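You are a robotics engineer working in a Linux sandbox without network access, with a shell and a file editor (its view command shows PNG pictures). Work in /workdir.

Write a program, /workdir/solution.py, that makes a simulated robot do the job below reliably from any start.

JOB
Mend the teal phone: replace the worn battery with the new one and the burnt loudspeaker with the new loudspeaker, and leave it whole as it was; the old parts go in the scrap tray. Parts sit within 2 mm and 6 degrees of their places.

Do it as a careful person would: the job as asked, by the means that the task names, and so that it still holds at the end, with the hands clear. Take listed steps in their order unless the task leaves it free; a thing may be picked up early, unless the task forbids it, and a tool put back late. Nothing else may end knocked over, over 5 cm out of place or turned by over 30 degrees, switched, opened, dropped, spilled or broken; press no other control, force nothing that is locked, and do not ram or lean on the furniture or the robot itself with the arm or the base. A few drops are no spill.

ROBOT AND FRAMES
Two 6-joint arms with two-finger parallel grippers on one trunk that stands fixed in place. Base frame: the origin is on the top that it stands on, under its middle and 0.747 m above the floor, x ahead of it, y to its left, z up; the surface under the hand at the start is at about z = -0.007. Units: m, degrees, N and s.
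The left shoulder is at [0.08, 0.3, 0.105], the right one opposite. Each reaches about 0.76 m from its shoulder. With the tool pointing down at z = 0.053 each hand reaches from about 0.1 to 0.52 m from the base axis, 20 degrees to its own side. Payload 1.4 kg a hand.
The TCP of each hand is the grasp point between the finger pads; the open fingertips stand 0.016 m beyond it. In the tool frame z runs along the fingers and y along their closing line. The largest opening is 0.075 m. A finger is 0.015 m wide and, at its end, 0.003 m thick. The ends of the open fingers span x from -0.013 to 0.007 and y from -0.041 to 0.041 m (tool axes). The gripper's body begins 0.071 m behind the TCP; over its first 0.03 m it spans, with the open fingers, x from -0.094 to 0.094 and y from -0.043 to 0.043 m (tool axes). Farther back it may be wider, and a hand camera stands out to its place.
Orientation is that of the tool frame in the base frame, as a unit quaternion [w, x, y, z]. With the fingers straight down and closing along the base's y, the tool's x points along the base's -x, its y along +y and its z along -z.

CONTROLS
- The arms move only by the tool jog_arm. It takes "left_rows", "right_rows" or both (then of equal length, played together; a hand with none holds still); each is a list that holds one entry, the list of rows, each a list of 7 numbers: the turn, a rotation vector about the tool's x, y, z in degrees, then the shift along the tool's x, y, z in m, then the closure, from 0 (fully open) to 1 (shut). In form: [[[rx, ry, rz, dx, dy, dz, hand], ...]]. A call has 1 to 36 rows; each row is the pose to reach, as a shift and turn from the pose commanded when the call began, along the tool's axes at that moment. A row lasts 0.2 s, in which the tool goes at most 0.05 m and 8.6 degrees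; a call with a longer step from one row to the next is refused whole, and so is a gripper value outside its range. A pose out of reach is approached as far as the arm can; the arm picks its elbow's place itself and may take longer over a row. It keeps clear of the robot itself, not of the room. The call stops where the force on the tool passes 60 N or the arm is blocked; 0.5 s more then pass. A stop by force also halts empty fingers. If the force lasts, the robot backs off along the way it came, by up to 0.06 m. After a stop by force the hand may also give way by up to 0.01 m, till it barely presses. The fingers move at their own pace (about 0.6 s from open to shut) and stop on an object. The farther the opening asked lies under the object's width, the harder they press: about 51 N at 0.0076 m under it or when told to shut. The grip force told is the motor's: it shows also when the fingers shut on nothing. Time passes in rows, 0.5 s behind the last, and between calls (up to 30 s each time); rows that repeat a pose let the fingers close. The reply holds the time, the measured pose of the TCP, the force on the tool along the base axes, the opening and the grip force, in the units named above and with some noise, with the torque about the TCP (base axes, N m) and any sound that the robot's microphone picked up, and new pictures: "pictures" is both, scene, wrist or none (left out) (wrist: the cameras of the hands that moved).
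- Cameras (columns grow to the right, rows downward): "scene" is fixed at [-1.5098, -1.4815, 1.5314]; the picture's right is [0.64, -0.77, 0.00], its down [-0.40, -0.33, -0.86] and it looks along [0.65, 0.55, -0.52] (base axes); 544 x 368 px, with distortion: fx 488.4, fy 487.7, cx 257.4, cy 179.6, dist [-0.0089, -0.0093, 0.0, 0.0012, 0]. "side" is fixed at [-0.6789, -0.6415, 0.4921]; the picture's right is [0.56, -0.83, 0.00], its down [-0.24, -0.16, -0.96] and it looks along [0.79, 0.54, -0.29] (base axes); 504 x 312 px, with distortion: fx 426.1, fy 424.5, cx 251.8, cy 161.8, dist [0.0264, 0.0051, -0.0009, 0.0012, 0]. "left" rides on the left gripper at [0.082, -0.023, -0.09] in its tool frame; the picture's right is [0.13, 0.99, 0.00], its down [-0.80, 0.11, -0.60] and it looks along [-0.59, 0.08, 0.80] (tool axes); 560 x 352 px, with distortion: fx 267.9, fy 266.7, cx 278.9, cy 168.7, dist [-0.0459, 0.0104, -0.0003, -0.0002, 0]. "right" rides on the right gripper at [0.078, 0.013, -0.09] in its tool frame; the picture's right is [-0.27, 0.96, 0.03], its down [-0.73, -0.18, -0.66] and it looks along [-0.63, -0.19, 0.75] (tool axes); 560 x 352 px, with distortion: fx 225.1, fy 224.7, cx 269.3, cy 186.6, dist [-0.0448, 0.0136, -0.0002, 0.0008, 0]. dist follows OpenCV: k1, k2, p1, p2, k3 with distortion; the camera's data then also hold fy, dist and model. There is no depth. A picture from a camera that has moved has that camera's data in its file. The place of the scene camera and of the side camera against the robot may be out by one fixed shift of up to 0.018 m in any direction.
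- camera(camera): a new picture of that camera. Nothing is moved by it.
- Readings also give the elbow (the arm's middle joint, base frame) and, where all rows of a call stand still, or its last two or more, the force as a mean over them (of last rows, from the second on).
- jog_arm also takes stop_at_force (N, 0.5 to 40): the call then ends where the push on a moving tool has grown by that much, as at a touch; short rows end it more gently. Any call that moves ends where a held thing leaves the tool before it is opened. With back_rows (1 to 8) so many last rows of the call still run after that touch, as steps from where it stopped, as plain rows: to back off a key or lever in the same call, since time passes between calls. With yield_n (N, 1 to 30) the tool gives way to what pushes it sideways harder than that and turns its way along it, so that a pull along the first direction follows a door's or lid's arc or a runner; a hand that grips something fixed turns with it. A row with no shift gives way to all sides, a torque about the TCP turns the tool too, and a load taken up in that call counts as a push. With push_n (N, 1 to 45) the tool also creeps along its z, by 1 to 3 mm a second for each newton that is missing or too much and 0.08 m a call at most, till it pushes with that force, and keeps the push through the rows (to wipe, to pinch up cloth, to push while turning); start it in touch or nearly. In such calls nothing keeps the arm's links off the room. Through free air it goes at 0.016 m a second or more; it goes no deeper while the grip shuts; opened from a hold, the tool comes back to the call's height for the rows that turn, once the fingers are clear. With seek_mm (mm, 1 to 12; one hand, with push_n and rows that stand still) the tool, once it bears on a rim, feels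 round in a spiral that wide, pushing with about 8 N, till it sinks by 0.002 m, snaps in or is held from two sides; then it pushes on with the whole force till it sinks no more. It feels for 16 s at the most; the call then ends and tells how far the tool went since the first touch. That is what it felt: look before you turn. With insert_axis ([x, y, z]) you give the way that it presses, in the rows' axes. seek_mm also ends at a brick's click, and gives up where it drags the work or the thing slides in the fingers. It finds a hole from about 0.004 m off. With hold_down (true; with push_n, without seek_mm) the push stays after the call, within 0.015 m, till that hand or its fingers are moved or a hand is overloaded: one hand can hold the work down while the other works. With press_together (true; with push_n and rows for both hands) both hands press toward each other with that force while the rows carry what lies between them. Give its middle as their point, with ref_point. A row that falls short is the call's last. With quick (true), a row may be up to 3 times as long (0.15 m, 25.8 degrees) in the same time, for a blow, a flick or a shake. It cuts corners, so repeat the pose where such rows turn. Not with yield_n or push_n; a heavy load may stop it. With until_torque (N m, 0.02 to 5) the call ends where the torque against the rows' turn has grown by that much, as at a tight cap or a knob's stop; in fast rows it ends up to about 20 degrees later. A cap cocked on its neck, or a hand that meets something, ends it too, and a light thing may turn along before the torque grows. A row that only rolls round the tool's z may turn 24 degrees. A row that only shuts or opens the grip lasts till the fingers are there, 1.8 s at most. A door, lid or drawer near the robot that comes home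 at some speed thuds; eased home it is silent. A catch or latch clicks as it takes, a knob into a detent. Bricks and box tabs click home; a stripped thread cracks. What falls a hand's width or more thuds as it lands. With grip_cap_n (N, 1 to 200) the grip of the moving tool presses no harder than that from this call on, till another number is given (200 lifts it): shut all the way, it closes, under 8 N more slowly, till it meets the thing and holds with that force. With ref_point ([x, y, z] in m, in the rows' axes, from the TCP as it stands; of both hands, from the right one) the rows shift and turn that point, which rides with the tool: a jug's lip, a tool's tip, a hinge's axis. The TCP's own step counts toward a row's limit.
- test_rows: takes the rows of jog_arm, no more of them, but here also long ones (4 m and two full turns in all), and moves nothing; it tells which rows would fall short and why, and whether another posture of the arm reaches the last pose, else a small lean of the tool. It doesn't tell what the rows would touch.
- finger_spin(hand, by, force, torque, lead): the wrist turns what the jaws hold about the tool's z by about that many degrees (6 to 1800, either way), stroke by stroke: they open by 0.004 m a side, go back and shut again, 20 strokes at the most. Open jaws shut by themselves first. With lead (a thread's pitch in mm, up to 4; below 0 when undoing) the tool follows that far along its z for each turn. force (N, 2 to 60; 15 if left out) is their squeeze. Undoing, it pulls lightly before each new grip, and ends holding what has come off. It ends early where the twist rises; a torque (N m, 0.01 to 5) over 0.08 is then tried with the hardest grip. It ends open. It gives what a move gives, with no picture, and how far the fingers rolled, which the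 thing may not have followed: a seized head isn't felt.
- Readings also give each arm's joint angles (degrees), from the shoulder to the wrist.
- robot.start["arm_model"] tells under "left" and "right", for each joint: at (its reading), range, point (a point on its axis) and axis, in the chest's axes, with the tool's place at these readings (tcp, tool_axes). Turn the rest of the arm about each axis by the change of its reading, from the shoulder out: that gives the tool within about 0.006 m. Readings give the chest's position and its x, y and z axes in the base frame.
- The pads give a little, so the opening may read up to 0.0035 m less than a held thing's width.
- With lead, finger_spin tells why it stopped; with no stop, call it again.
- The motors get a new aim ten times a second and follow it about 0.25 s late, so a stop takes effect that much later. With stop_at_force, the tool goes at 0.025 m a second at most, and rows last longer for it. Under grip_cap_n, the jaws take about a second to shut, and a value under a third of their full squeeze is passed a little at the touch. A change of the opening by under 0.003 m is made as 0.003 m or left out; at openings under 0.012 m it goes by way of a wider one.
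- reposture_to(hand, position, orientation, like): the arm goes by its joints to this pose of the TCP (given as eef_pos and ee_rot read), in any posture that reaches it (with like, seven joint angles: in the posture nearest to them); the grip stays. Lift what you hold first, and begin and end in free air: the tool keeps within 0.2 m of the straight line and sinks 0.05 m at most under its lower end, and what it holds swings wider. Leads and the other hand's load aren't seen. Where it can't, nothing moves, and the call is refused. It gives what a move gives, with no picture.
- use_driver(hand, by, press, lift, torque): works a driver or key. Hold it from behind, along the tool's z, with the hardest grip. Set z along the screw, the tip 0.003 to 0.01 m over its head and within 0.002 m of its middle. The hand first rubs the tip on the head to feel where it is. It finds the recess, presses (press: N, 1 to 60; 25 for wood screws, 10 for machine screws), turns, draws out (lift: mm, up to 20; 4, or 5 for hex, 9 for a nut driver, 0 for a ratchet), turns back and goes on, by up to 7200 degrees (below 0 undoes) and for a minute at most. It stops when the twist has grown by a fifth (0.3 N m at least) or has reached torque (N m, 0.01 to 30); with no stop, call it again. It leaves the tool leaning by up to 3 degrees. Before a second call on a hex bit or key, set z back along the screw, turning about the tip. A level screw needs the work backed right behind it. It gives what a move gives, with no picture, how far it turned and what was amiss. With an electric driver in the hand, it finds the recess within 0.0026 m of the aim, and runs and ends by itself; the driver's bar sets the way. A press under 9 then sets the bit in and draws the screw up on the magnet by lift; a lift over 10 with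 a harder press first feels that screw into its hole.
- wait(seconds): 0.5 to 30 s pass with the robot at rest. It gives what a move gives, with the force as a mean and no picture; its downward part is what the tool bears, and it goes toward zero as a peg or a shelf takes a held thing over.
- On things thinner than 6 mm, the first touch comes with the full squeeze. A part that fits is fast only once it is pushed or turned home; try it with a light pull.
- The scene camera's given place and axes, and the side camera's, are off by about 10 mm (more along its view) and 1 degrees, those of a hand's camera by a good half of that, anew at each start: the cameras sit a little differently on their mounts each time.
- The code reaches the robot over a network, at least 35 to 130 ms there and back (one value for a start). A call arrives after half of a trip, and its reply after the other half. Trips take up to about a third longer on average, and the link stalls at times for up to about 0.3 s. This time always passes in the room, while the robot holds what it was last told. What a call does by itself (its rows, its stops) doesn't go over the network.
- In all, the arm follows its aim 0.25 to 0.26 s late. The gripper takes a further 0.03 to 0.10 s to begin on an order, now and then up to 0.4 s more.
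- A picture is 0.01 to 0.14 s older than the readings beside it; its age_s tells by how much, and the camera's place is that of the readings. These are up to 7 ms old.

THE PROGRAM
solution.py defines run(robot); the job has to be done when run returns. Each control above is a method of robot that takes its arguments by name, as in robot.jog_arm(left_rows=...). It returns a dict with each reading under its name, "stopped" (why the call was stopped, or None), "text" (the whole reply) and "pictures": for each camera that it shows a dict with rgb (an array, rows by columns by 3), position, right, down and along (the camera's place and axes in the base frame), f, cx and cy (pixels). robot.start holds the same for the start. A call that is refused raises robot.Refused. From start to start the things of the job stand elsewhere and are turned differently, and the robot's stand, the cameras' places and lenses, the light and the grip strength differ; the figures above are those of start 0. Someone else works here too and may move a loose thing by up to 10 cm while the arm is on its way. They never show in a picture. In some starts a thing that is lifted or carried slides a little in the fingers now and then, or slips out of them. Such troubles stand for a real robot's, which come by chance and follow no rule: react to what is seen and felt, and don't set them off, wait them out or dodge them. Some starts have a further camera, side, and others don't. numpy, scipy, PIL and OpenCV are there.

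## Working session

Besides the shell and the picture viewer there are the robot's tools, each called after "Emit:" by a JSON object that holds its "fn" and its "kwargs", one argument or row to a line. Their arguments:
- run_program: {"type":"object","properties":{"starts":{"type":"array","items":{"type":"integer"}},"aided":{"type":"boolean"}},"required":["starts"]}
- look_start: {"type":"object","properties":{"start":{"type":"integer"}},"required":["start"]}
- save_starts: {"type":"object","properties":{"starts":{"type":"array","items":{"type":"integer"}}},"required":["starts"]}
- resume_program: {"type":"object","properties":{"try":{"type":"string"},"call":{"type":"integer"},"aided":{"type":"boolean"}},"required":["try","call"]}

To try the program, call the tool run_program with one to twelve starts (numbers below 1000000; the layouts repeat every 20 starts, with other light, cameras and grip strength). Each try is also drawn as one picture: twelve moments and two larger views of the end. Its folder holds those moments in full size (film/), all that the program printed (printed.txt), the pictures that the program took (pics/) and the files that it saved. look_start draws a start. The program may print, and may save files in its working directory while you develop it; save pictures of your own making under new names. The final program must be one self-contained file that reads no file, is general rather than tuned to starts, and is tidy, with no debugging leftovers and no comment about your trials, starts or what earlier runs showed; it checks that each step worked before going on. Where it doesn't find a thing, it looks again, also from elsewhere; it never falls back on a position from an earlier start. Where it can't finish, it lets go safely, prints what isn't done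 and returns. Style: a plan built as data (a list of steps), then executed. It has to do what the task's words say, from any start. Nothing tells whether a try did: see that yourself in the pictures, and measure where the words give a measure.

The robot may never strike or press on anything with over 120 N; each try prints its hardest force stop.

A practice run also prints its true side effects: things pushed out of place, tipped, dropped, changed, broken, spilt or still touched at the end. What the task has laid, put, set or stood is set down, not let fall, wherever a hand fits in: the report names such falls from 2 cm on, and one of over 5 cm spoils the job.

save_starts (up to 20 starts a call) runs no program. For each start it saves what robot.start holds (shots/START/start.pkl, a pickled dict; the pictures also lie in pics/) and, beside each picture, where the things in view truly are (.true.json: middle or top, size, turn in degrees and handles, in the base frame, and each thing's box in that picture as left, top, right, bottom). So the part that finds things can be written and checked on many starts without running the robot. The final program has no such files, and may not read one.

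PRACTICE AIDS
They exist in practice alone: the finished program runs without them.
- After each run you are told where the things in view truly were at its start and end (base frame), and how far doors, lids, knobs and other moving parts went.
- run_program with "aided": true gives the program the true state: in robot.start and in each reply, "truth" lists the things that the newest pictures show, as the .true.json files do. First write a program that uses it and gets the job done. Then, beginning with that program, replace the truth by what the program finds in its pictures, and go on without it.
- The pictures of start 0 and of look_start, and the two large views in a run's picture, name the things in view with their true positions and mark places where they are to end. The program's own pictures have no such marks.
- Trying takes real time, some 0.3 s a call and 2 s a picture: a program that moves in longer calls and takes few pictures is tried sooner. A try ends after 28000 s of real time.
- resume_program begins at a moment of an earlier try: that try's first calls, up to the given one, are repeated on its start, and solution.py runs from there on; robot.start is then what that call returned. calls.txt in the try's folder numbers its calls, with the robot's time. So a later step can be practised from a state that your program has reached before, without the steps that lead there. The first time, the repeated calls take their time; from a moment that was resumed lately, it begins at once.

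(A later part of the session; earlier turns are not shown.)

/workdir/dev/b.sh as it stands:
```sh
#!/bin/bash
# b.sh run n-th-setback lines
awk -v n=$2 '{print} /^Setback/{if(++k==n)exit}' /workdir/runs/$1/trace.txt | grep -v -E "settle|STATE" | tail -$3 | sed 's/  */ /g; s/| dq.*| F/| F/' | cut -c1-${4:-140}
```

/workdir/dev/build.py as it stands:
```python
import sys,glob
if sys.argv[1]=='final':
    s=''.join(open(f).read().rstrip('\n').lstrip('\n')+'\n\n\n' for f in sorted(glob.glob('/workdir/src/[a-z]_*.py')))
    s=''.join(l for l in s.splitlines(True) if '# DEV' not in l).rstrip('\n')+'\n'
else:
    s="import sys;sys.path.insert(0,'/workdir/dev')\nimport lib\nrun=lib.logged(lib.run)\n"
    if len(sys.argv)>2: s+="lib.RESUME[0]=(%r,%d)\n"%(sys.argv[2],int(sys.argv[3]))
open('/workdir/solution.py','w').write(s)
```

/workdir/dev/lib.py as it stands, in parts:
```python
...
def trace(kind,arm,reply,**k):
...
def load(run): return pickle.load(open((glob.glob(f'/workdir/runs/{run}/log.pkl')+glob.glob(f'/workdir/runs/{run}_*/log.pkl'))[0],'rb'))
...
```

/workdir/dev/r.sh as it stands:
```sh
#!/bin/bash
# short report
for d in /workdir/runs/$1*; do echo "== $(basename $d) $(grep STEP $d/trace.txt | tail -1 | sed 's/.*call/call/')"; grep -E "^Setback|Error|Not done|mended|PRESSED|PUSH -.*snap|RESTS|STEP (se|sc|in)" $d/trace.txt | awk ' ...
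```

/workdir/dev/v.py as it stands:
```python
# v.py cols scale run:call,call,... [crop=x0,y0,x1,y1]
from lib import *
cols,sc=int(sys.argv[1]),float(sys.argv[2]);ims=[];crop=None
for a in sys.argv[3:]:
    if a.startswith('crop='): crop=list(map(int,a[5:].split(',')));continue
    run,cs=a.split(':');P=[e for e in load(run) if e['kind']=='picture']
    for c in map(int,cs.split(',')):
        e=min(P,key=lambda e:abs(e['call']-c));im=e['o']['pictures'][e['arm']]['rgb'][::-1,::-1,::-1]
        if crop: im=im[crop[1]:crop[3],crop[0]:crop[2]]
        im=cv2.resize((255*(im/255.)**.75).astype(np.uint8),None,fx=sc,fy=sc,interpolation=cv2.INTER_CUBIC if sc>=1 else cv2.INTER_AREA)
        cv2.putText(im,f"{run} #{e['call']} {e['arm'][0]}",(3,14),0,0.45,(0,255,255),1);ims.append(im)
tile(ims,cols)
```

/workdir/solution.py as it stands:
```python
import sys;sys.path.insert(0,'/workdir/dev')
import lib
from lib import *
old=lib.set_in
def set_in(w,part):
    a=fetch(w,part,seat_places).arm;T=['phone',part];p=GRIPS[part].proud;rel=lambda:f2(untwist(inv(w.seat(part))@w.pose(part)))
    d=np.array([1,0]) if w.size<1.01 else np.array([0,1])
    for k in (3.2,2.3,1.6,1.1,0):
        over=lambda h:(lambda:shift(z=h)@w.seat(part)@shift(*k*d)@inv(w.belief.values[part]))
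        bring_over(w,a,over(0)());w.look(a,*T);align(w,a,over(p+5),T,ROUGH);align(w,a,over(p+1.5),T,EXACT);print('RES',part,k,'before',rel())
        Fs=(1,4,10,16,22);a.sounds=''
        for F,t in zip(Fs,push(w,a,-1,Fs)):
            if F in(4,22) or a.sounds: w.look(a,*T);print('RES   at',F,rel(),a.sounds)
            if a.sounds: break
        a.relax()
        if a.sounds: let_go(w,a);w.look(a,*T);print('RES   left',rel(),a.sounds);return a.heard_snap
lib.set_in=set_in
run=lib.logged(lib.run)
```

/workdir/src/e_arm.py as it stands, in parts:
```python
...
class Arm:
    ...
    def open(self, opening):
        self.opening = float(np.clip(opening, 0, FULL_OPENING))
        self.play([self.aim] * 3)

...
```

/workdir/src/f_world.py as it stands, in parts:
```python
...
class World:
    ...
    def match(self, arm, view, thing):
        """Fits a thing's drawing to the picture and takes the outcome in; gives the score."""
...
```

```bash
cd /workdir/dev; python3 build.py dev; cat ../solution.py
```

```text
import sys;sys.path.insert(0,'/workdir/dev')
import lib
run=lib.logged(lib.run)
```

Emit:
{"fn": "run_program", "kwargs": {
  "starts": [3,7,9,4,12,14,15,16]
}}

```text
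start 3: the program ran to its end; ended at 705 s after 452 calls; force stops 0; side effects: none; picture: runs/031_start3/film.png
truly, at the start (base frame, m): phone frame middle [0.269, 0.062, 0.025], turned -98.0 degrees; battery middle [0.188, 0.252, 0.007], turned -91.0 degrees; loudspeaker middle [0.209, 0.196, 0.007], turned -67.0 degrees; back shell middle [0.269, 0.062, 0.028], turned -98.0 degrees; scrap top [0.258, -0.229, -0.004], turned -95.0 degrees; scrap tray middle [0.258, -0.229, 0.005], turned -95.0 degrees; air duster can middle [0.536, -0.464, 0.077], turned -148.0 degrees; parts rest middle [0.194, 0.229, -0.002], turned -65.0 degrees; leaflet middle [0.527, 0.066, 0.118], turned -103.0 degrees; shell carton middle [0.598, 0.526, 0.083], turned -109.0 degrees; shell carton middle [0.603, 0.53, 0.047], turned -104.0 degrees; shell carton middle [0.607, 0.533, 0.01], turned -111.0 degrees; wire spool middle [0.469, -0.713, 0.008], turned 82.0 degrees
truly, at the end (base frame, m): phone frame middle [0.269, 0.062, 0.025], turned -98.0 degrees; battery middle [0.262, 0.063, 0.028], turned -98.0 degrees; back shell middle [0.269, 0.062, 0.028], turned -98.0 degrees; worn battery middle [0.262, -0.205, -0.002], turned -60.0 degrees; burnt loudspeaker middle [0.254, -0.267, -0.002], turned 180.0 degrees; scrap top [0.258, -0.229, -0.004], turned -95.0 degrees; scrap tray middle [0.258, -0.229, 0.005], turned -95.0 degrees; parts rest middle [0.194, 0.229, -0.002], turned -65.0 degrees; air duster can middle [0.536, -0.464, 0.077], turned -148.0 degrees; shell carton middle [0.598, 0.526, 0.083], turned -109.0 degrees

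start 7: the program did not end by itself; ended at 582 s after 347 calls; force stops 0; side effects: ph speaker is still touched; picture: runs/031_start7/film.png
truly, at the start (base frame, m): phone frame middle [0.354, 0.109, 0.032], turned -81.0 degrees; battery middle [0.269, 0.351, 0.014], turned 121.0 degrees; loudspeaker middle [0.279, 0.289, 0.014], turned 79.0 degrees; back shell middle [0.354, 0.109, 0.035], turned -81.0 degrees; scrap top [0.411, -0.192, 0.004], turned -85.0 degrees; scrap tray middle [0.411, -0.192, 0.012], turned -85.0 degrees; parts rest middle [0.271, 0.322, 0.006], turned -75.0 degrees; leaflet middle [0.62, 0.208, 0.142], turned -83.0 degrees; shell carton middle [0.523, 0.623, 0.09], turned -93.0 degrees; air duster can middle [0.755, -0.331, 0.084], turned -87.0 degrees; shell carton middle [0.526, 0.628, 0.054], turned -88.0 degrees; shell carton middle [0.529, 0.633, 0.018], turned -95.0 degrees
truly, at the end (base frame, m): phone frame middle [0.354, 0.109, 0.032], turned -81.0 degrees; camera module middle [0.402, 0.133, 0.034], turned -81.0 degrees; battery middle [0.347, 0.108, 0.034], turned -81.0 degrees; loudspeaker middle [0.306, 0.089, 0.035], turned -81.0 degrees; narrow bottom cover middle [0.186, 0.454, 0.002], turned -91.0 degrees; back shell middle [0.172, 0.028, 0.004], turned 178.0 degrees; worn battery middle [0.409, -0.171, 0.006], turned -63.0 degrees; burnt loudspeaker middle [0.41, -0.235, 0.006], turned -93.0 degrees; scrap top [0.411, -0.192, 0.004], turned -85.0 degrees; parts rest middle [0.271, 0.322, 0.006], turned -75.0 degrees; scrap tray middle [0.411, -0.192, 0.012], turned -85.0 degrees; leaflet middle [0.62, 0.208, 0.142], turned -83.0 degrees

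start 9: the program ran to its end; ended at 816 s after 479 calls; force stops 0; side effects: none; picture: runs/031_start9/film.png
truly, at the start (base frame, m): phone frame middle [0.267, -0.133, 0.024], turned -104.0 degrees; battery middle [0.277, 0.048, 0.005], turned -140.0 degrees; loudspeaker middle [0.227, 0.014, 0.005], turned -143.0 degrees; back shell middle [0.267, -0.133, 0.027], turned -104.0 degrees; scrap top [0.204, -0.437, -0.006], turned -111.0 degrees; scrap tray middle [0.204, -0.437, 0.003], turned -111.0 degrees; shell carton middle [0.627, 0.238, 0.073], turned -155.0 degrees; shell carton middle [0.633, 0.238, 0.04], turned -150.0 degrees; shell carton middle [0.638, 0.237, 0.007], turned -157.0 degrees; leaflet middle [0.503, -0.095, 0.113], turned -112.0 degrees; parts rest middle [0.257, 0.035, -0.003], turned -138.0 degrees
truly, at the end (base frame, m): phone frame middle [0.267, -0.133, 0.024], turned -104.0 degrees; battery middle [0.26, -0.132, 0.026], turned -104.0 degrees; back shell middle [0.267, -0.133, 0.027], turned -104.0 degrees; worn battery middle [0.191, -0.454, -0.003], turned -152.0 degrees; burnt loudspeaker middle [0.212, -0.394, -0.003], turned -151.0 degrees; scrap top [0.204, -0.437, -0.006], turned -111.0 degrees; scrap tray middle [0.204, -0.437, 0.003], turned -111.0 degrees; parts rest middle [0.257, 0.035, -0.003], turned -138.0 degrees; shell carton middle [0.627, 0.238, 0.073], turned -155.0 degrees; shell carton middle [0.633, 0.238, 0.04], turned -150.0 degrees; air duster can middle [0.425, -0.76, 0.079], turned -66.0 degrees; shell carton middle [0.638, 0.237, 0.007], turned -157.0 degrees

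start 4: the program ran to its end; ended at 833 s after 492 calls; force stops 0; side effects: none; picture: runs/031_start4/film.png
truly, at the start (base frame, m): 
truly, at the end (base frame, m): phone frame middle [0.294, 0.107, 0.029], turned -82.0 degrees; battery middle [0.288, 0.106, 0.032], turned -82.0 degrees; back shell middle [0.294, 0.107, 0.032], turned -82.0 degrees; worn battery middle [0.366, -0.159, 0.003], turned -62.0 degrees; burnt loudspeaker middle [0.372, -0.221, 0.003], turned -152.0 degrees; scrap top [0.363, -0.181, 0.001], turned -82.0 degrees; parts rest middle [0.223, 0.271, 0.003], turned -71.0 degrees; scrap tray middle [0.363, -0.181, 0.01], turned -82.0 degrees; shell carton middle [0.459, 0.623, 0.08], turned -50.0 degrees; shell carton middle [0.458, 0.628, 0.047], turned -45.0 degrees; shell carton middle [0.457, 0.634, 0.014], turned -52.0 degrees; leaflet middle [0.523, 0.235, 0.138], turned -71.0 degrees; air duster can middle [0.609, -0.354, 0.08], turned -115.0 degrees

start 12: the program ran to its end; ended at 977 s after 605 calls; force stops 0; side effects: none; picture: runs/031_start12/film.png
truly, at the start (base frame, m): phone frame middle [0.334, 0.112, 0.027], turned -75.0 degrees; battery middle [0.274, 0.35, 0.009], turned -88.0 degrees; loudspeaker middle [0.279, 0.293, 0.009], turned 105.0 degrees; back shell middle [0.334, 0.112, 0.03], turned -75.0 degrees; scrap top [0.444, -0.164, -0.001], turned -90.0 degrees; leaflet middle [0.547, 0.186, 0.125], turned -69.0 degrees; scrap tray middle [0.444, -0.164, 0.008], turned -90.0 degrees; parts rest middle [0.278, 0.328, 0.001], turned -83.0 degrees; air duster can middle [0.766, -0.266, 0.087], turned -128.0 degrees; shell carton middle [0.481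, 0.656, 0.078], turned -61.0 degrees
truly, at the end (base frame, m): phone frame middle [0.334, 0.112, 0.027], turned -75.0 degrees; battery middle [0.328, 0.111, 0.03], turned -75.0 degrees; back shell middle [0.334, 0.112, 0.03], turned -75.0 degrees; worn battery middle [0.449, -0.19, 0.001], turned -91.0 degrees; burnt loudspeaker middle [0.451, -0.125, 0.001], turned -150.0 degrees; scrap top [0.444, -0.164, -0.001], turned -90.0 degrees; parts rest middle [0.278, 0.328, 0.001], turned -83.0 degrees; shell carton middle [0.481, 0.656, 0.078], turned -61.0 degrees; scrap tray middle [0.444, -0.164, 0.008], turned -90.0 degrees; shell carton middle [0.481, 0.662, 0.045], turned -56.0 degrees; shell carton middle [0.481, 0.668, 0.012], turned -63.0 degrees; leaflet middle [0.547, 0.186, 0.125], turned -69.0 degrees

start 14: the program ran to its end; ended at 837 s after 493 calls; force stops 0; side effects: none; picture: runs/031_start14/film.png
truly, at the start (base frame, m): phone frame middle [0.291, 0.038, 0.023], turned -93.0 degrees; battery middle [0.303, 0.268, 0.006], turned 121.0 degrees; loudspeaker middle [0.341, 0.215, 0.006], turned 132.0 degrees; back shell middle [0.291, 0.038, 0.027], turned -93.0 degrees; scrap top [0.298, -0.278, -0.005], turned -86.0 degrees; parts rest middle [0.321, 0.248, -0.002], turned -55.0 degrees; scrap tray middle [0.298, -0.278, 0.003], turned -86.0 degrees; leaflet middle [0.53, 0.15, 0.122], turned -87.0 degrees; shell carton middle [0.561, 0.498, 0.074], turned -107.0 degrees; shell carton middle [0.565, 0.502, 0.041], turned -102.0 degrees; shell carton middle [0.569, 0.506, 0.008], turned -109.0 degrees; air duster can middle [0.608, -0.508, 0.083], turned -100.0 degrees
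truly, at the end (base frame, m): phone frame middle [0.291, 0.038, 0.023], turned -93.0 degrees; battery middle [0.285, 0.038, 0.026], turned -92.0 degrees; back shell middle [0.291, 0.038, 0.027], turned -92.0 degrees; worn battery middle [0.298, -0.253, -0.003], turned -90.0 degrees; burnt loudspeaker middle [0.299, -0.316, -0.003], turned -180.0 degrees; scrap top [0.298, -0.278, -0.005], turned -86.0 degrees; scrap tray middle [0.298, -0.278, 0.003], turned -86.0 degrees; parts rest middle [0.321, 0.248, -0.002], turned -55.0 degrees; shell carton middle [0.561, 0.498, 0.074], turned -107.0 degrees; shell carton middle [0.565, 0.502, 0.041], turned -102.0 degrees; shell carton middle [0.569, 0.506, 0.008], turned -109.0 degrees; air duster can middle [0.608, -0.508, 0.083], turned -100.0 degrees

start 15: the program ran to its end; ended at 692 s after 424 calls; force stops 0; side effects: none; picture: runs/031_start15/film.png
truly, at the start (base frame, m): phone frame middle [0.352, 0.058, 0.032], turned -84.0 degrees; battery middle [0.263, 0.319, 0.013], turned -91.0 degrees; back shell middle [0.352, 0.058, 0.035], turned -84.0 degrees; scrap top [0.409, -0.266, 0.002], turned -94.0 degrees; scrap tray middle [0.409, -0.266, 0.011], turned -94.0 degrees; parts rest middle [0.256, 0.292, 0.004], turned -96.0 degrees; leaflet middle [0.571, 0.107, 0.124], turned -79.0 degrees; shell carton middle [0.545, 0.541, 0.087], turned -140.0 degrees; shell carton middle [0.551, 0.542, 0.051], turned -135.0 degrees; shell carton middle [0.556, 0.543, 0.016], turned -142.0 degrees; air duster can middle [0.741, -0.444, 0.084], turned -32.0 degrees
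truly, at the end (base frame, m): phone frame middle [0.352, 0.058, 0.032], turned -84.0 degrees; battery middle [0.345, 0.058, 0.035], turned -84.0 degrees; back shell middle [0.352, 0.058, 0.035], turned -84.0 degrees; worn battery middle [0.413, -0.293, 0.004], turned -91.0 degrees; burnt loudspeaker middle [0.417, -0.229, 0.004], turned 150.0 degrees; scrap top [0.409, -0.266, 0.002], turned -94.0 degrees; parts rest middle [0.256, 0.292, 0.004], turned -96.0 degrees; scrap tray middle [0.409, -0.266, 0.011], turned -94.0 degrees; shell carton middle [0.556, 0.543, 0.016], turned -142.0 degrees

start 16: the program ran to its end; ended at 809 s after 489 calls; force stops 0; side effects: none; picture: runs/031_start16/film.png
truly, at the start (base frame, m): phone frame middle [0.304, 0.064, 0.022], turned -79.0 degrees; battery middle [0.247, 0.299, 0.004], turned 91.0 degrees; loudspeaker middle [0.242, 0.229, 0.004], turned -107.0 degrees; back shell middle [0.304, 0.064, 0.025], turned -79.0 degrees; scrap top [0.399, -0.211, -0.006], turned -98.0 degrees; scrap tray middle [0.399, -0.211, 0.002], turned -98.0 degrees; leaflet middle [0.529, 0.19, 0.126], turned -83.0 degrees; parts rest middle [0.244, 0.266, -0.004], turned -92.0 degrees; shell carton middle [0.484, 0.562, 0.073], turned -106.0 degrees; shell carton middle [0.488, 0.566, 0.04], turned -101.0 degrees; air duster can middle [0.701, -0.33, 0.086], turned -50.0 degrees; shell carton middle [0.492, 0.57, 0.007], turned -108.0 degrees
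truly, at the end (base frame, m): phone frame middle [0.304, 0.064, 0.022], turned -79.0 degrees; battery middle [0.297, 0.062, 0.025], turned -79.0 degrees; back shell middle [0.304, 0.064, 0.025], turned -79.0 degrees; worn battery middle [0.401, -0.238, -0.004], turned -62.0 degrees; burnt loudspeaker middle [0.412, -0.176, -0.004], turned 149.0 degrees; scrap top [0.399, -0.211, -0.006], turned -98.0 degrees; parts rest middle [0.244, 0.266, -0.004], turned -92.0 degrees; scrap tray middle [0.399, -0.211, 0.002], turned -98.0 degrees; shell carton middle [0.484, 0.562, 0.073], turned -106.0 degrees; shell carton middle [0.488, 0.566, 0.04], turned -101.0 degrees; shell carton middle [0.492, 0.57, 0.007], turned -108.0 degrees; leaflet middle [0.529, 0.19, 0.126], turned -83.0 degrees
```

```bash
cd /workdir/dev; ./r.sh 031; tail -30 ../runs/031_start7/trace.txt | cut -c1-200; tail -5 ../runs/031_start7/printed.txt; tail -3 ../runs/031_start7/calls.txt | cut -c1-300
```

```text
== 031_start12 call 600 cpu 76
0.5 [8] 0.8 [8] 0.5 [12] 0.6 [12] 0.6 [44]       PRESSED shell snappop  -0.02  -0.20   0.89   0.01  -0.11   0.36

  STEP install ['shell'] call 433: Setback: the shell doesn't snap in
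0.5 
  STEP install ['shell'] call 493: Setback: the shell doesn't snap in
0.2 [44]       PRESSED shell snap  -0.07   0.09   0.36  -0.16  -0.10   0.00
The phone is mended.
== 031_start14 call 488 cpu 70
0.4 [12] [4] 0.1 [16] 0.6 [16] 0.5 [12] The phone is mended.
== 031_start15 call 419 cpu 64
0.4 [8] 0.2 [12] 0.7 [8] 0.8 [8] 0.6 [8] The phone is mended.
== 031_start16 call 484 cpu 74
0.2 [12] 0.4 [28] 0.1 [8] 0.7 [8] 0.5 [40]       PRESSED shell snap   0.39   0.09   0.74  -0.07   0.01  -0.36
The phone is mended.
== 031_start3 call 447 cpu 64

  STEP install ['new battery'] call 207: Setback: something lies where the new battery was to go
0.5 [32] 0.3 [8] 0.4 [8] 0.4 [8] 
  STEP install ['shell'] call 398: Setback: the shell isn't where it was
0.2 [32] The phone is mended.
== 031_start4 call 487 cpu 69
0.5 [20] 0.5 [8] 0.2 [44]       PRESSED upper cover snap  -0.17  -0.11   1.19   0.11   0.15   0.10
0.1 [44]       PRESSED lower cover snap  -0.29  -0.04   1.01   0.11  -0.00   0.05
0.6 [28] The phone is mended.
== 031_start7 call 303 cpu 32
0.6 [16] 
== 031_start9 call 474 cpu 66
0.5 [12] 0.4 [8] 0.7 [16] 0.8 0.5 [16] 0.5 [40]       PRESSED shell snap  -0.12   0.00   0.61  -0.20  -0.02   0.05
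The phone is mended.
      ALIGN  -0.48  -0.07  -0.01   0.33   0.34   0.22
      settle  -0.49  -0.14  -4.54   0.31   0.32   0.25 |   0.31   0.53   0.61  -0.87   0.39   0.53
   #321 play l n6 t524 p 280.9 292.0 14.4 | dq -0.2 0.7 -0.0 -0.2 0.0 -0.1 | F 0.4 0.8 -0.3 | gap 17.5 
      settle  -1.02  -1.05   0.81   0.01  -0.08  -0.08 |   0.23  -0.42   0.15   0.19   0.01   0.15
   #322 play l n6 t526 p 281.6 291.8 16.2 | dq -0.1 0.0 0.1 -0.3 -0.0 -0.1 | F 0.0 0.5 1.0 | gap 17.5 
      settle  -1.83  -0.09  -1.02   0.27   0.49   0.13 |   0.23   0.09   0.11   0.24   0.36   0.34
   #323 play l n6 t528 p 279.9 291.9 14.7 | dq 0.1 0.4 0.2 -0.1 0.2 -0.0 | F -0.2 0.4 0.2 | gap 17.5 
      settle   0.16  -0.53   0.58   0.14  -0.20   0.02 |   0.23  -0.28   0.07  -0.02   0.12   0.24
   #324 play l n6 t529 p 280.2 291.9 15.0 | dq -0.1 0.4 0.1 0.0 0.1 0.0 | F 0.2 0.6 -0.2 | gap 17.5 
      settle  -0.11  -0.07   0.22   0.29  -0.16   0.01 |   0.23  -0.28   0.13  -0.06   0.28   0.22
   #325 picture left
      fit new speaker     0.25   0.19  -0.13  -0.23  -0.16  -0.05  -0.90 score 0.74 share 0.90
      ALIGN  -0.43  -0.17   0.04   0.39  -0.05  -0.05
   #326 play l n3 t531 p 280.2 292.3 15.0 | dq -0.2 0.4 0.1 0.0 0.1 -0.1 | F 0.0 -0.6 0.7 | gap 11.9 
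      GAP new speaker 11.9 11.987947905847177 0.965259241041141
   #327 picture left
      fit new speaker    -0.27   0.01  -0.00   0.03   0.15  -0.04  -0.60 score 0.75 share 0.61
      GRIPPED  -0.14  -0.23   0.03   0.38  -0.13   0.03 0.9652503942480359
   #328 play l n8 t533 p 281.0 291.8 64.6 | dq 0.1 -0.3 0.1 -0.1 0.1 0.1 | F -1.2 0.8 0.6 | gap 11.9 
   #329 picture left
      fit new speaker     0.08   0.08   0.01  -0.62   0.05  -0.11  -0.14 score 0.69 share 0.60
   #330 play l n18 t538 p 302.8 74.2 59.6 | dq -0.0 0.0 0.2 -0.2 -0.3 0.6 | F -0.4 -0.4 -0.3 | gap 11.9 
   #331 picture left
      fit phone           0.23   1.69   0.29  -0.06  -0.08   0.39   0.18 score 0.73 share 0.98
      fit new speaker     0.00  -0.07   0.01   0.13  -0.10   0.02  -0.11 score 0.52 share 0.61
      fit new speaker     0.02   1.25   0.21  -7.46   0.13   0.36   0.65 score 0.54 share 0.61
      settle  -0.14   2.17 -17.31   0.54  -0.04  -0.56 |   0.03   0.77   3.06  -3.46   0.38  -0.55
   #332 play l n6 t554 p 303.3 76.3 45.6 | dq -0.0 -0.3 0.1 0.2 0.0 0.1 | F -0.2 0.9 0.2 | gap 11.9 
      settle   0.03  -0.26  -3.59   0.31   0.29  -0.01 |   0.03   0.63   0.02  -0.23   0.01   0.02
   #333 play l n6 t556
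345 576.5 s jog_arm
346 579.1 s jog_arm
347 581.5 s jog_arm
```

```bash
cd /workdir/runs/031_start7; ls -la . | head -20; cat printed.txt; tail -20 calls.txt | tr '\n' ';'; echo; free -m; df -h /workdir | tail -1; du -sh /workdir/runs; dmesg 2>/dev/null | tail -3; cat /sys/fs/cgroup/memory.max /sys/fs/cgroup/memory.events 2>/dev/null; ls -la --time-style=full-iso ../031_*/log.pkl ../031_*/trace.txt | awk '{print $5,$7,$9}'
```

```text
total 1568
drwxr-xr-x  4 agent agent    4096 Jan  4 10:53 .
drwxr-xr-x 64 agent agent    4096 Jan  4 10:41 ..
-rw-r--r--  1 agent agent    6665 Jan  1  1970 calls.txt
drwxr-xr-x  2 agent agent    4096 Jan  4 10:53 film
-rw-r--r--  1 agent agent 1502468 Jan  1  1970 film.png
drwxr-xr-x  2 agent agent   12288 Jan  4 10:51 pics
-rw-r--r--  1 agent agent       0 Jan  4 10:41 printed.txt
-rw-r--r--  1 agent agent      80 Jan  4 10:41 solution.py
-rw-r--r--  1 agent agent   57424 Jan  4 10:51 trace.txt
328 533.4 s jog_arm;329 533.5 s camera;330 537.8 s jog_arm;331 537.9 s camera;332 553.7 s jog_arm;333 555.5 s jog_arm;334 557.3 s jog_arm;335 557.4 s camera;336 559.5 s jog_arm;337 561.3 s jog_arm;338 561.4 s camera;339 564.1 s jog_arm;340 566.5 s jog_arm;341 566.6 s camera;342 569.4 s jog_arm;343 571.8 s jog_arm;344 574.1 s jog_arm;345 576.5 s jog_arm;346 579.1 s jog_arm;347 581.5 s jog_arm;
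               total        used        free      shared  buff/cache   available
Mem:            3984         357        2932          13         927        3627
Swap:              0           0           0
/dev/vda        252G   12G   70G  14% /
9.3G	/workdir/runs
371221426 11:00:11.691713769 ../031_start12/log.pkl
114792 11:00:11.691713769 ../031_start12/trace.txt
336820191 10:55:54.843702936 ../031_start14/log.pkl
89837 10:55:54.843702936 ../031_start14/trace.txt
287904481 10:54:40.935699819 ../031_start15/log.pkl
78073 10:54:40.935699819 ../031_start15/trace.txt
311436617 10:57:22.871706649 ../031_start16/log.pkl
89907 10:57:22.871706649 ../031_start16/trace.txt
316054833 10:54:56.691700483 ../031_start3/log.pkl
81259 10:54:56.691700483 ../031_start3/trace.txt
315372268 10:57:39.907707367 ../031_start4/log.pkl
88435 10:57:39.907707367 ../031_start4/trace.txt
57424 10:51:07.687690824 ../031_start7/trace.txt
297762063 10:56:43.919705006 ../031_start9/log.pkl
88052 10:56:43.919705006 ../031_start9/trace.txt
```

```bash
cd /workdir/dev; cat > snaps.py <<'E'
import glob,re,sys
for r in sys.argv[1:]:
  for d in sorted(glob.glob(f'/workdir/runs/{r}*')):
    part=None;out=[];cur=None
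    for l in open(d+'/trace.txt'):
        if m:=re.match(r"STEP install \['(.*)'\]",l): part=m[1]
        if not part: continue
        if m:=re.match(r' *#\d+ play (\w) .* p (\S+) (\S+) \S+ .*F (\S+) (\S+) (\S+)',l): last=m
        t=l.split()
        if not t: continue
        if t[0]=='BEFORE': cur=[part[:9],last[1]];out.append(cur)
        if t[0]=='RESTS': cur.append('(%s %s | %s %s %s)'%tuple('%.1f'%float(t[i]) for i in(1,2,4,5,6)))
        if t[0]=='PUSH' and t[1][0]=='-' and cur is not None: cur.append('%s:%.1f%s'%(t[1][1:],-float(t[4]),'*' if 'snap' in l else ''))
        if t[0]=='LEFT':
            cur.append('LEFT')
            if 'snap' in l: cur=None
        if t[0]=='PRESSED': cur=None
    print(d.split('/')[-1], [next((x.split(':')[0] for x in c if '*' in x),'-') for c in out])
    for c in out:
        if len(c)>10: print('   ',' '.join(c))
E
python3 snaps.py 027 029 031
```

```text
027_start0 ['12', '8', '8', '8', '16']
027_start1 ['8', '8', '-', '12', '12', '12']
027_start13 ['28', '8', '20', '32', '8']
    new batte l 1:0.7 4:1.1 (-0.2 0.0 | 0.1 -0.2 -0.1) 8:0.8 12:1.5 16:2.2 20:2.9 24:4.5 28:9.1* LEFT
    upper cov r 1:1.5 4:1.9 (-0.1 0.0 | 0.5 0.1 -0.0) 8:0.8 12:1.3 16:1.7 20:2.4 24:2.9 28:4.6 32:6.7* LEFT
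027_start3 []
029_start11 ['40', '8', '4', '8', '-', '12']
    new batte l 1:1.4 4:2.9 (0.2 -0.1 | 0.6 -0.0 -0.1) 8:0.5 12:0.8 16:1.0 20:1.3 24:2.6 28:2.4 32:4.7 36:6.9 LEFT 4:3.4 8:4.1 12:4.3 16:4.7 20:5.0 24:5.3 28:6.2 32:8.1 36:10.4 40:11.6*
029_start2 ['8', '12', '8', '-', '8', '36']
    shell l 1:1.0 4:2.1 (0.5 0.2 | 0.0 0.3 0.1) 8:0.5 12:0.9 16:1.3 20:1.5 24:1.6 28:3.1 32:7.1 36:8.6* LEFT
029_start3 []
029_start5 ['28', '4', '12', '12', '16']
    new batte l 1:0.8 4:1.4 (0.0 0.0 | 0.3 -0.2 -0.1) 8:0.4 12:0.8 16:1.2 20:1.5 24:1.9 28:4.1* LEFT
029_start6 ['16', '1', '8', '4', '12']
029_start7 []
029_start8 ['8', '4', '24', '20', '36']
    upper cov l 1:0.8 4:1.6 (-0.1 -0.1 | 0.4 0.4 0.1) 8:0.5 12:0.8 16:1.1 20:1.5 24:2.8* LEFT
    shell l 1:0.6 4:2.4 (0.1 0.1 | -0.6 0.2 0.0) 8:0.4 12:0.7 16:1.1 20:1.6 24:2.6 28:3.3 32:6.0 36:7.3* LEFT
029_start9 ['12', '8', '16', '-', '16', '40']
    shell l 1:1.4 4:2.0 (-0.1 0.4 | -0.3 -0.4 0.1) 8:0.6 12:1.5 16:2.3 20:3.5 24:4.0 28:6.0 32:11.1 36:12.1 LEFT 4:2.9 8:5.0 12:5.2 16:5.5 20:5.8 24:5.9 28:6.6 32:7.9 36:10.1 40:11.2*
031_start12 ['8', '8', '12', '12', '44', '-', '44']
    shell l 1:1.3 4:2.6 (0.1 0.3 | -0.5 -0.2 0.2) 8:0.6 12:1.2 16:1.6 20:1.9 24:2.6 28:4.0 32:5.9 36:8.3 LEFT 4:4.0 8:5.0 12:5.5 16:5.8 20:6.3 24:6.8 28:7.3 32:8.9 36:12.3 40:12.6 44:13.1*
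    shell l 1:1.9 4:2.4 (-0.2 0.4 | -0.2 -0.3 0.1) 8:0.9 12:1.3 16:1.8 20:2.2 24:2.5 28:4.2 32:6.9 36:8.2 LEFT
    shell l 1:0.9 4:2.0 (-0.2 -0.0 | 0.0 -0.5 -0.0) 8:0.6 12:1.2 16:1.6 20:2.1 24:2.8 28:4.0 32:7.3 36:8.0 LEFT 4:3.8 8:5.2 12:5.6 16:6.2 20:6.7 24:7.2 28:7.7 32:9.9 36:12.1 40:13.1 44:14.7*
031_start14 ['12', '4', '16', '16', '12']
031_start15 ['8', '12', '8', '8', '8']
031_start16 ['12', '28', '8', '8', '40']
    new speak l 1:1.0 4:1.5 (-0.1 -0.4 | -0.5 0.2 -0.0) 8:0.3 12:0.7 16:1.3 20:1.6 24:2.0 28:4.2* LEFT
    shell l 1:1.1 4:2.3 (0.4 -0.0 | -0.1 -0.1 0.1) 8:0.5 12:0.9 16:1.5 20:2.0 24:2.5 28:3.4 32:6.6 36:8.0 LEFT 4:3.5 8:3.9 12:4.2 16:4.8 20:5.2 24:5.6 28:6.5 32:8.7 36:11.1 40:12.4*
031_start3 ['32', '8', '8', '8', '32']
    new batte l 1:1.7 4:2.0 (-0.1 0.3 | 0.0 -0.3 0.2) 8:0.6 12:0.9 16:1.1 20:1.8 24:2.4 28:3.7 32:6.4* LEFT
    shell l 1:1.1 4:2.1 (0.1 -0.0 | 0.3 -0.2 -0.1) 8:0.5 12:0.9 16:1.5 20:1.9 24:2.2 28:3.6 32:6.0* LEFT
031_start4 ['20', '8', '44', '44', '28']
    upper cov l 1:0.2 4:1.4 (0.2 0.1 | -0.0 -0.0 0.1) 8:0.8 12:1.1 16:1.6 20:2.1 24:2.5 28:4.3 32:5.7 36:8.2 LEFT 4:2.7 8:5.2 12:5.8 16:6.4 20:6.8 24:7.2 28:7.8 32:9.1 36:11.2 40:13.2 44:14.6*
    lower cov l 1:1.1 4:1.4 (-0.1 -0.1 | 0.4 -1.0 0.1) 8:0.6 12:1.0 16:1.4 20:2.0 24:2.4 28:3.4 32:5.7 36:6.7 LEFT 4:3.8 8:5.0 12:5.3 16:5.7 20:5.9 24:6.3 28:7.6 32:8.3 36:10.9 40:11.2 44:12.7*
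    shell l 1:1.5 4:1.9 (0.4 -0.1 | -0.2 -0.3 -0.1) 8:0.7 12:1.0 16:1.6 20:2.0 24:2.4 28:4.1* LEFT
031_start7 ['16']
031_start9 ['12', '8', '16', '-', '16', '40']
    shell l 1:2.2 4:2.9 (-0.3 0.3 | 0.2 -0.1 0.1) 8:0.9 12:1.6 16:2.3 20:3.0 24:3.9 28:6.0 32:10.2 36:12.0 LEFT 4:3.3 8:3.7 12:4.0 16:4.4 20:4.6 24:5.0 28:5.3 32:7.6 36:8.9 40:10.5*
```

```bash
cd /workdir/dev; grep -E "PUSH [0-9].*pop" ../runs/031_start12/trace.txt | sed 's/  */ /g'; awk '/#535 /{p=1} p' ../runs/031_start12/trace.txt | grep -v -E "settle|STATE|picture|PUSH" | sed 's/  */ /g; s/| dq.*| F/| F/' | grep -v " n6 " | cut -c1-150 | head -12; echo ...; awk '/#594 /{p=1} p' ../runs/031_start12/trace.txt | grep -v -E "settle|STATE|picture|PUSH" | sed 's/  */ /g; s/| dq.*| F/| F/' | cut -c1-150 | head -16; python3 - <<'E'
from lib import *
for e in load('031_start12'):
    if e['call'] in (490,492) and e['kind']=='play': print(e['call'],e['o']['text'][-300:])
E
for r in 031_start4 031_start9 031_start3 031_start16 031_start15; do echo $r $(grep -E "PUSH [0-9].*pop" ../runs/$r/trace.txt | awk '{print $2}'); done; python3 v.py 2 1.2 031_start12:476,493,539,600
```

```text
 PUSH 7 1.80 -3.12 11.92 -1.11 -0.72 0.06 pop
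 PUSH 3 0.08 -0.26 5.01 -0.27 -0.21 0.13 pop
 PUSH 1 -0.25 0.44 0.46 0.02 0.10 0.04 pop
 PUSH 1 1.05 0.12 2.23 0.12 -0.09 0.01 pop
 PUSH 13 7.61 13.35 39.11 5.11 -2.80 -0.13 pop
 #535 play l n3 t860 p 338.0 111.1 30.0 | F 1.1 -1.1 7.5 | gap 58.5 
 #536 play l n3 t862 p 337.8 110.6 30.2 | F 0.2 -1.1 1.1 | gap 70.6 
 #537 play l n7 t864 p 338.6 110.0 52.3 | F -0.5 0.1 -0.1 | gap 70.6 
 fit phone -0.01 -0.55 0.17 -0.09 -0.01 -0.09 0.06 score 0.71 share 0.14
 fit shell 0.30 2.20 2.10 -0.26 2.24 -2.69 0.22 score 0.64 share 1.00
 LEFT shell 0.28 2.13 2.91 -0.75 1.58 -2.45
Setback: the shell doesn't snap in
STEP install ['shell'] call 538 cpu 69
 #539 play l n3 t866 p 338.9 110.2 52.2 | F 0.5 -0.8 -0.2 | gap 70.6 
 #540 play l n5 t867 p 340.1 109.0 53.7 | F 0.5 -1.0 0.1 | gap 70.6 
 #541 play r n3 t869 p 180.3 -426.8 137.9 | F 0.4 -0.6 0.5 | gap 16.0 
 #542 play r n5 t870 p 180.6 -426.5 137.9 | F 0.6 -0.2 0.8 | gap 16.0 
...
 #594 play l n9 t958 p 334.3 115.3 26.7 | F 0.8 0.0 33.7 | gap 36.7 
 #595 play l n9 t961 p 334.4 115.7 25.0 | F 0.2 0.3 37.8 | gap 36.7 {'heard': 'snap'}
 #596 play l n3 t962 p 336.3 113.5 33.4 | F 1.3 0.8 7.6 | gap 36.7 
 #597 play l n7 t964 p 335.9 111.6 51.9 | F -0.2 1.2 -1.0 | gap 36.7 
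 fit phone 1.25 0.94 0.01 0.04 -0.04 0.27 -0.10 score 0.78 share 0.14
 fit shell -0.06 0.04 -0.85 0.20 0.11 0.06 -0.29 score 0.74 share 0.79
 PRESSED shell snap -0.07 0.09 0.36 -0.16 -0.10 0.00
STEP check_phone [] call 598 cpu 76
 #599 play l n10 t967 p 322.3 117.1 94.0 | F 0.3 -0.1 0.7 | gap 74.8 
 fit phone 0.36 0.40 -0.01 0.14 -0.07 0.18 0.02 score 0.75 share 1.00
STEP withdraw [] call 600 cpu 76
 #601 play l n3 t968 p 322.3 116.8 93.7 | F 0.3 0.1 -0.2 | gap 74.8 
 #602 play l n5 t970 p 322.8 117.4 93.7 | F 0.4 -0.5 0.0 | gap 74.8 
 #603 play l n17 t974 p 181.5 422.7 133.5 | F -1.5 -0.5 -0.1 | gap 74.8 
 #604 play r n3 t975 p 180.3 -426.7 137.9 | F 0.3 -0.3 0.6 | gap 16.0 
 #605 play r n5 t977 p 180.6 -426.5 137.9 | F 0.6 0.0 0.4 | gap 16.0 
490 e: 0.1
right_joint angles: [-45.0, -13.0, 0.0, 109.2, 82.0, 91.0, -1.5]
right_elbow: [0.0319, -0.2719, 0.362]
left joints allow a turn about the tool's z of: [180.0, -60.0]
chest position: [0.0001, 0.0, 0.1051]
chest axes: [[1.0, 0.0, 0.0004], [0.0, 1.0, 0.0001], [-0.0004, -0.0001, 1.0]]
heard: snap
492 ht_gripper_force: 0.1
right_joint angles: [-45.0, -13.0, 0.0, 109.2, 82.0, 91.0, -1.5]
right_elbow: [0.0319, -0.2719, 0.362]
left joints allow a turn about the tool's z of: [180.0, -60.0]
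chest position: [0.0001, 0.0, 0.1051]
chest axes: [[1.0, 0.0, 0.0], [0.0, 1.0, 0.0], [0.0, 0.0, 1.0]]
heard: pop
031_start4 13 13 15 5 3
031_start9 15 15 7 1 5
031_start3 3 1 1 7 1
031_start16 5 1 1 3 9
031_start15 3 1 1 5 1
```

View /workdir/pics/m.png

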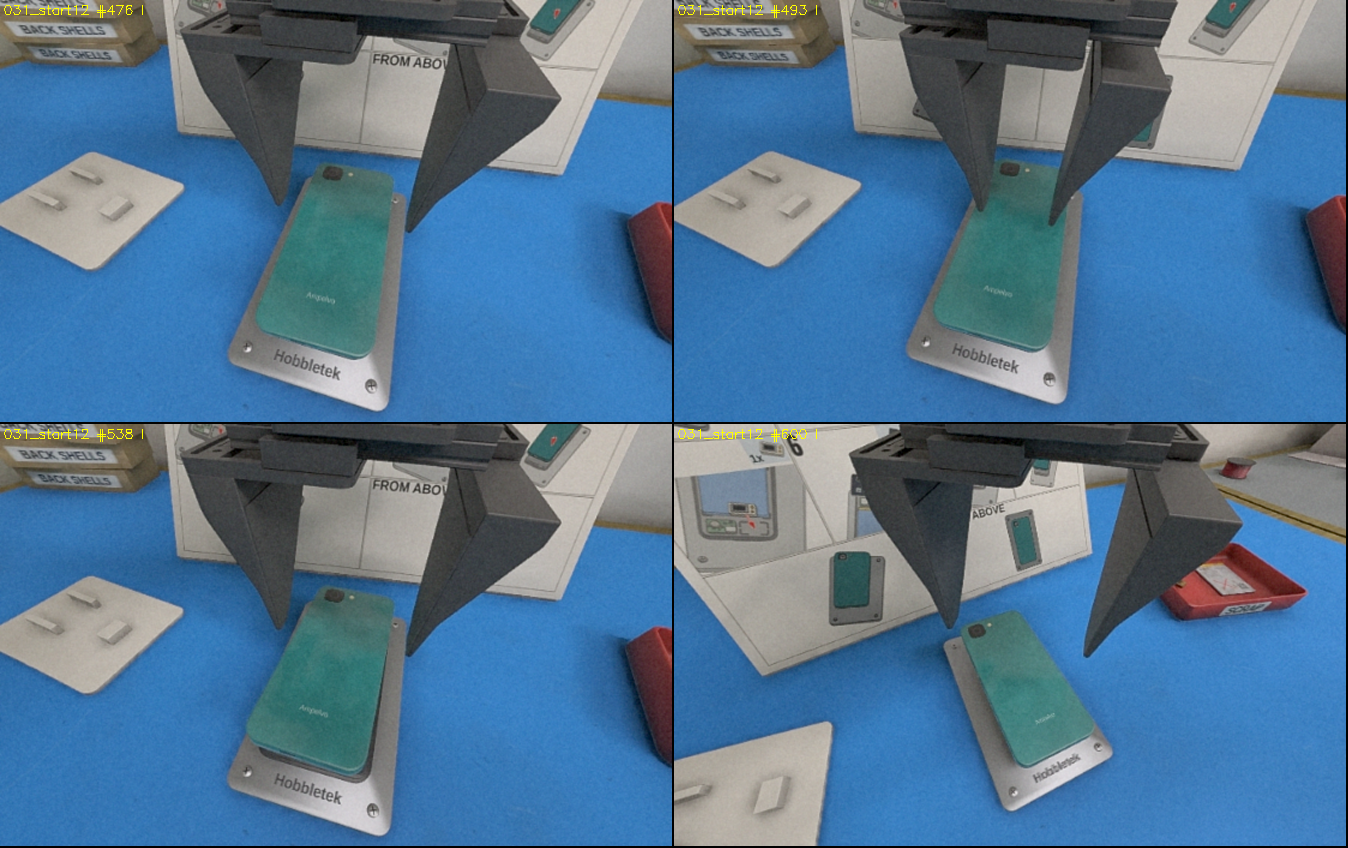

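```bash
cd /workdir/dev; ./b.sh 031_start3 1 5; ./b.sh 031_start3 2 6; grep -E "STATE" ../runs/031_start3/trace.txt | tail -5 | head -1 | grep -o "'shell': '[^']*'"; awk '/shell isn/{p=1} p' ../runs/031_start3/trace.txt | grep -B1 "GAP" | head -2 | cut -c1-80; for f in ../runs/02[79]*/trace.txt ../runs/03*/trace.txt; do awk -v f=$f '/STEP install/{p=1} p&&/heard/&&!/.snap.\}/{print f,$1,$NF}' $f; grep -E "leant|out of reach|stopped" $f | wc -l | grep -v '^0' | sed "s|^|$f |"; done; python3 - <<'E'
import json,glob,numpy as np
for s in list(range(10))+[30]+list(range(11,20)):
    T={}
    for k in (s,s%20+60):
        T={}
        for f in glob.glob(f'/workdir/shots/{k}/pics/*.true.json'):
            d=json.load(open(f))
            for t in (d if isinstance(d,list) else d.get('things',[])): T[t['name']]=t
        if 'leaflet' in T and 'phone frame' in T: break
    else: print(s,list(T));continue
    if s==0: print(T['leaflet'])
    p=T['phone frame'];tk=[k for k in p if 'turn' in k][0];a=np.radians(p[tk]+90);R=np.array([[np.cos(a),np.sin(a)],[-np.sin(a),np.cos(a)]])
    rel=lambda n:(R@(np.array(T[n]['middle'][:2])-p['middle'][:2])*1000).round() if n in T else None
    print(s,'leaflet',rel('leaflet'),round(T['leaflet'][tk]-p[tk]),T['leaflet']['size'],'rest',rel('parts rest'),'tray',rel('scrap tray'))
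E
```

```text
 fit new battery -0.11 0.05 0.36 0.45 0.05 0.08 0.20 score 0.77 share 0.82
 #224 play l n13 t345 p 339.0 459.0 52.2 | F -1.1 -0.4 -0.6 | gap 48.4 
 #225 picture left
 BELOW [41. 15. 0. 0.]
Setback: something lies where the new battery was to go
STEP install ['shell'] call 398 cpu 59
 #399 play l n16 t621 p 312.3 363.6 50.6 | F -1.0 0.3 -0.7 | gap 74.9 
 #400 picture left
 fit shell 0.67 1.37 -0.02 0.05 -0.23 0.52 -0.05 score 0.02 share 1.00
 fit shell -2.58 1.22 -0.65 -0.13 0.32 2.14 -0.04 score 0.00 share 1.00
Setback: the shell isn't where it was
'shell': '309.1 364.2 -0.1 0.5 1.0 -0.1'
   #420 play l n3 t651 p 351.2 432.5 -4.5 | dq 0.1 0.3 0.1 0.0 0.0 0.1 | F -0.5 
      GAP shell 59.7 59.648745122147474 0.9813259549415649
../runs/027_start3/trace.txt 7
../runs/029_start3/trace.txt 7
../runs/029_start6/trace.txt 1
../runs/029_start9/trace.txt 103
../runs/031_start12/trace.txt #492 'pop'}
{'name': 'leaflet', 'centre': [0.602, -0.088, 0.116], 'size': [0.388, 0.178, 0.245], 'yaw': -100.0, 'tilt': 0, 'foot_top_z': [-0.007, 0.238], 'box': [-21, 184, 122, 357]}Traceback (most recent call last):
  File "<stdin>", line 12, in <module>
IndexError: list index out of range
```

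```bash
cd /workdir/dev; python3 - <<'E'
import json,glob,numpy as np
for s in list(range(10))+[30]+list(range(11,20)):
    T={}
    for k in (s,s%20+60):
        T={}
        for f in glob.glob(f'/workdir/shots/{k}/pics/*.true.json'):
            d=json.load(open(f))
            for t in (d if isinstance(d,list) else d.get('things',[])): T[t['name']]=t
        if 'leaflet' in T and 'phone frame' in T: break
    else: print(s,list(T));continue
    p=T['phone frame'];a=np.radians(p['yaw']+90);R=np.array([[np.cos(a),np.sin(a)],[-np.sin(a),np.cos(a)]])
    rel=lambda n:(R@(np.array(T[n]['centre'][:2])-p['centre'][:2])*1000).round() if n in T else None
    print(k,'leaflet',rel('leaflet'),round(T['leaflet']['yaw']-p['yaw']),T['leaflet']['size'],'rest',rel('parts rest'),'tray',rel('scrap tray'))
E
python3 v.py 2 1 031_start3:225,400
```

```text
0 leaflet [270. -80.] 0 [0.388, 0.178, 0.245] rest [-85. 166.] tray [  19. -322.]
1 leaflet [220. -94.] -3 [0.401, 0.184, 0.253] rest [107. 217.] tray [  11. -319.]
2 leaflet [199.  70.] -1 [0.44, 0.202, 0.278] rest [-10. 138.] tray [   7. -314.]
3 leaflet [255.  40.] -5 [0.399, 0.183, 0.252] rest [-98. 155.] tray [  30. -290.]
64 leaflet [245.  95.] 11 [0.446, 0.204, 0.281] rest [-47. 172.] tray [  28. -295.]
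5 leaflet [252.  46.] 3 [0.398, 0.183, 0.252] rest [-23. 147.] tray [  21. -321.]
6 leaflet [236. 116.] 0 [0.439, 0.202, 0.278] rest [ 55. 138.] tray [   9. -313.]
7 leaflet [278.  56.] -2 [0.452, 0.207, 0.285] rest [-49. 223.] tray [   9. -306.]
8 leaflet [ 225. -115.] -7 [0.425, 0.195, 0.268] rest [ 13. 243.] tray [  21. -300.]
9 leaflet [220.  94.] -8 [0.389, 0.178, 0.246] rest [-50. 161.] tray [  12. -310.]
30 leaflet [233. -13.] -8 [0.43, 0.197, 0.272] rest [-40. 142.] tray [  38. -299.]
11 leaflet [216. 105.] 1 [0.423, 0.194, 0.267] rest [-27. 254.] tray [  28. -308.]
12 leaflet [225.  16.] 6 [0.412, 0.189, 0.26] rest [  2. 223.] tray [  35. -295.]
13 leaflet [199.  84.] -1 [0.411, 0.188, 0.259] rest [-20. 200.] tray [   3. -322.]
14 leaflet [233. 124.] 6 [0.415, 0.19, 0.262] rest [ 19. 211.] tray [  24. -315.]
15 leaflet [223.  26.] 5 [0.4, 0.183, 0.253] rest [-71. 243.] tray [  23. -328.]
16 leaflet [245.  81.] -4 [0.43, 0.197, 0.272] rest [-20. 210.] tray [  41. -288.]
17 leaflet [261.  66.] -4 [0.427, 0.196, 0.27] rest [-138.   97.] tray [  44. -292.]
18 leaflet [219. 117.] 1 [0.412, 0.189, 0.26] rest [ 12. 144.] tray [   7. -279.]
19 leaflet [241.  68.] 2 [0.41, 0.188, 0.259] rest [-145.  113.] tray [  29. -278.]
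```

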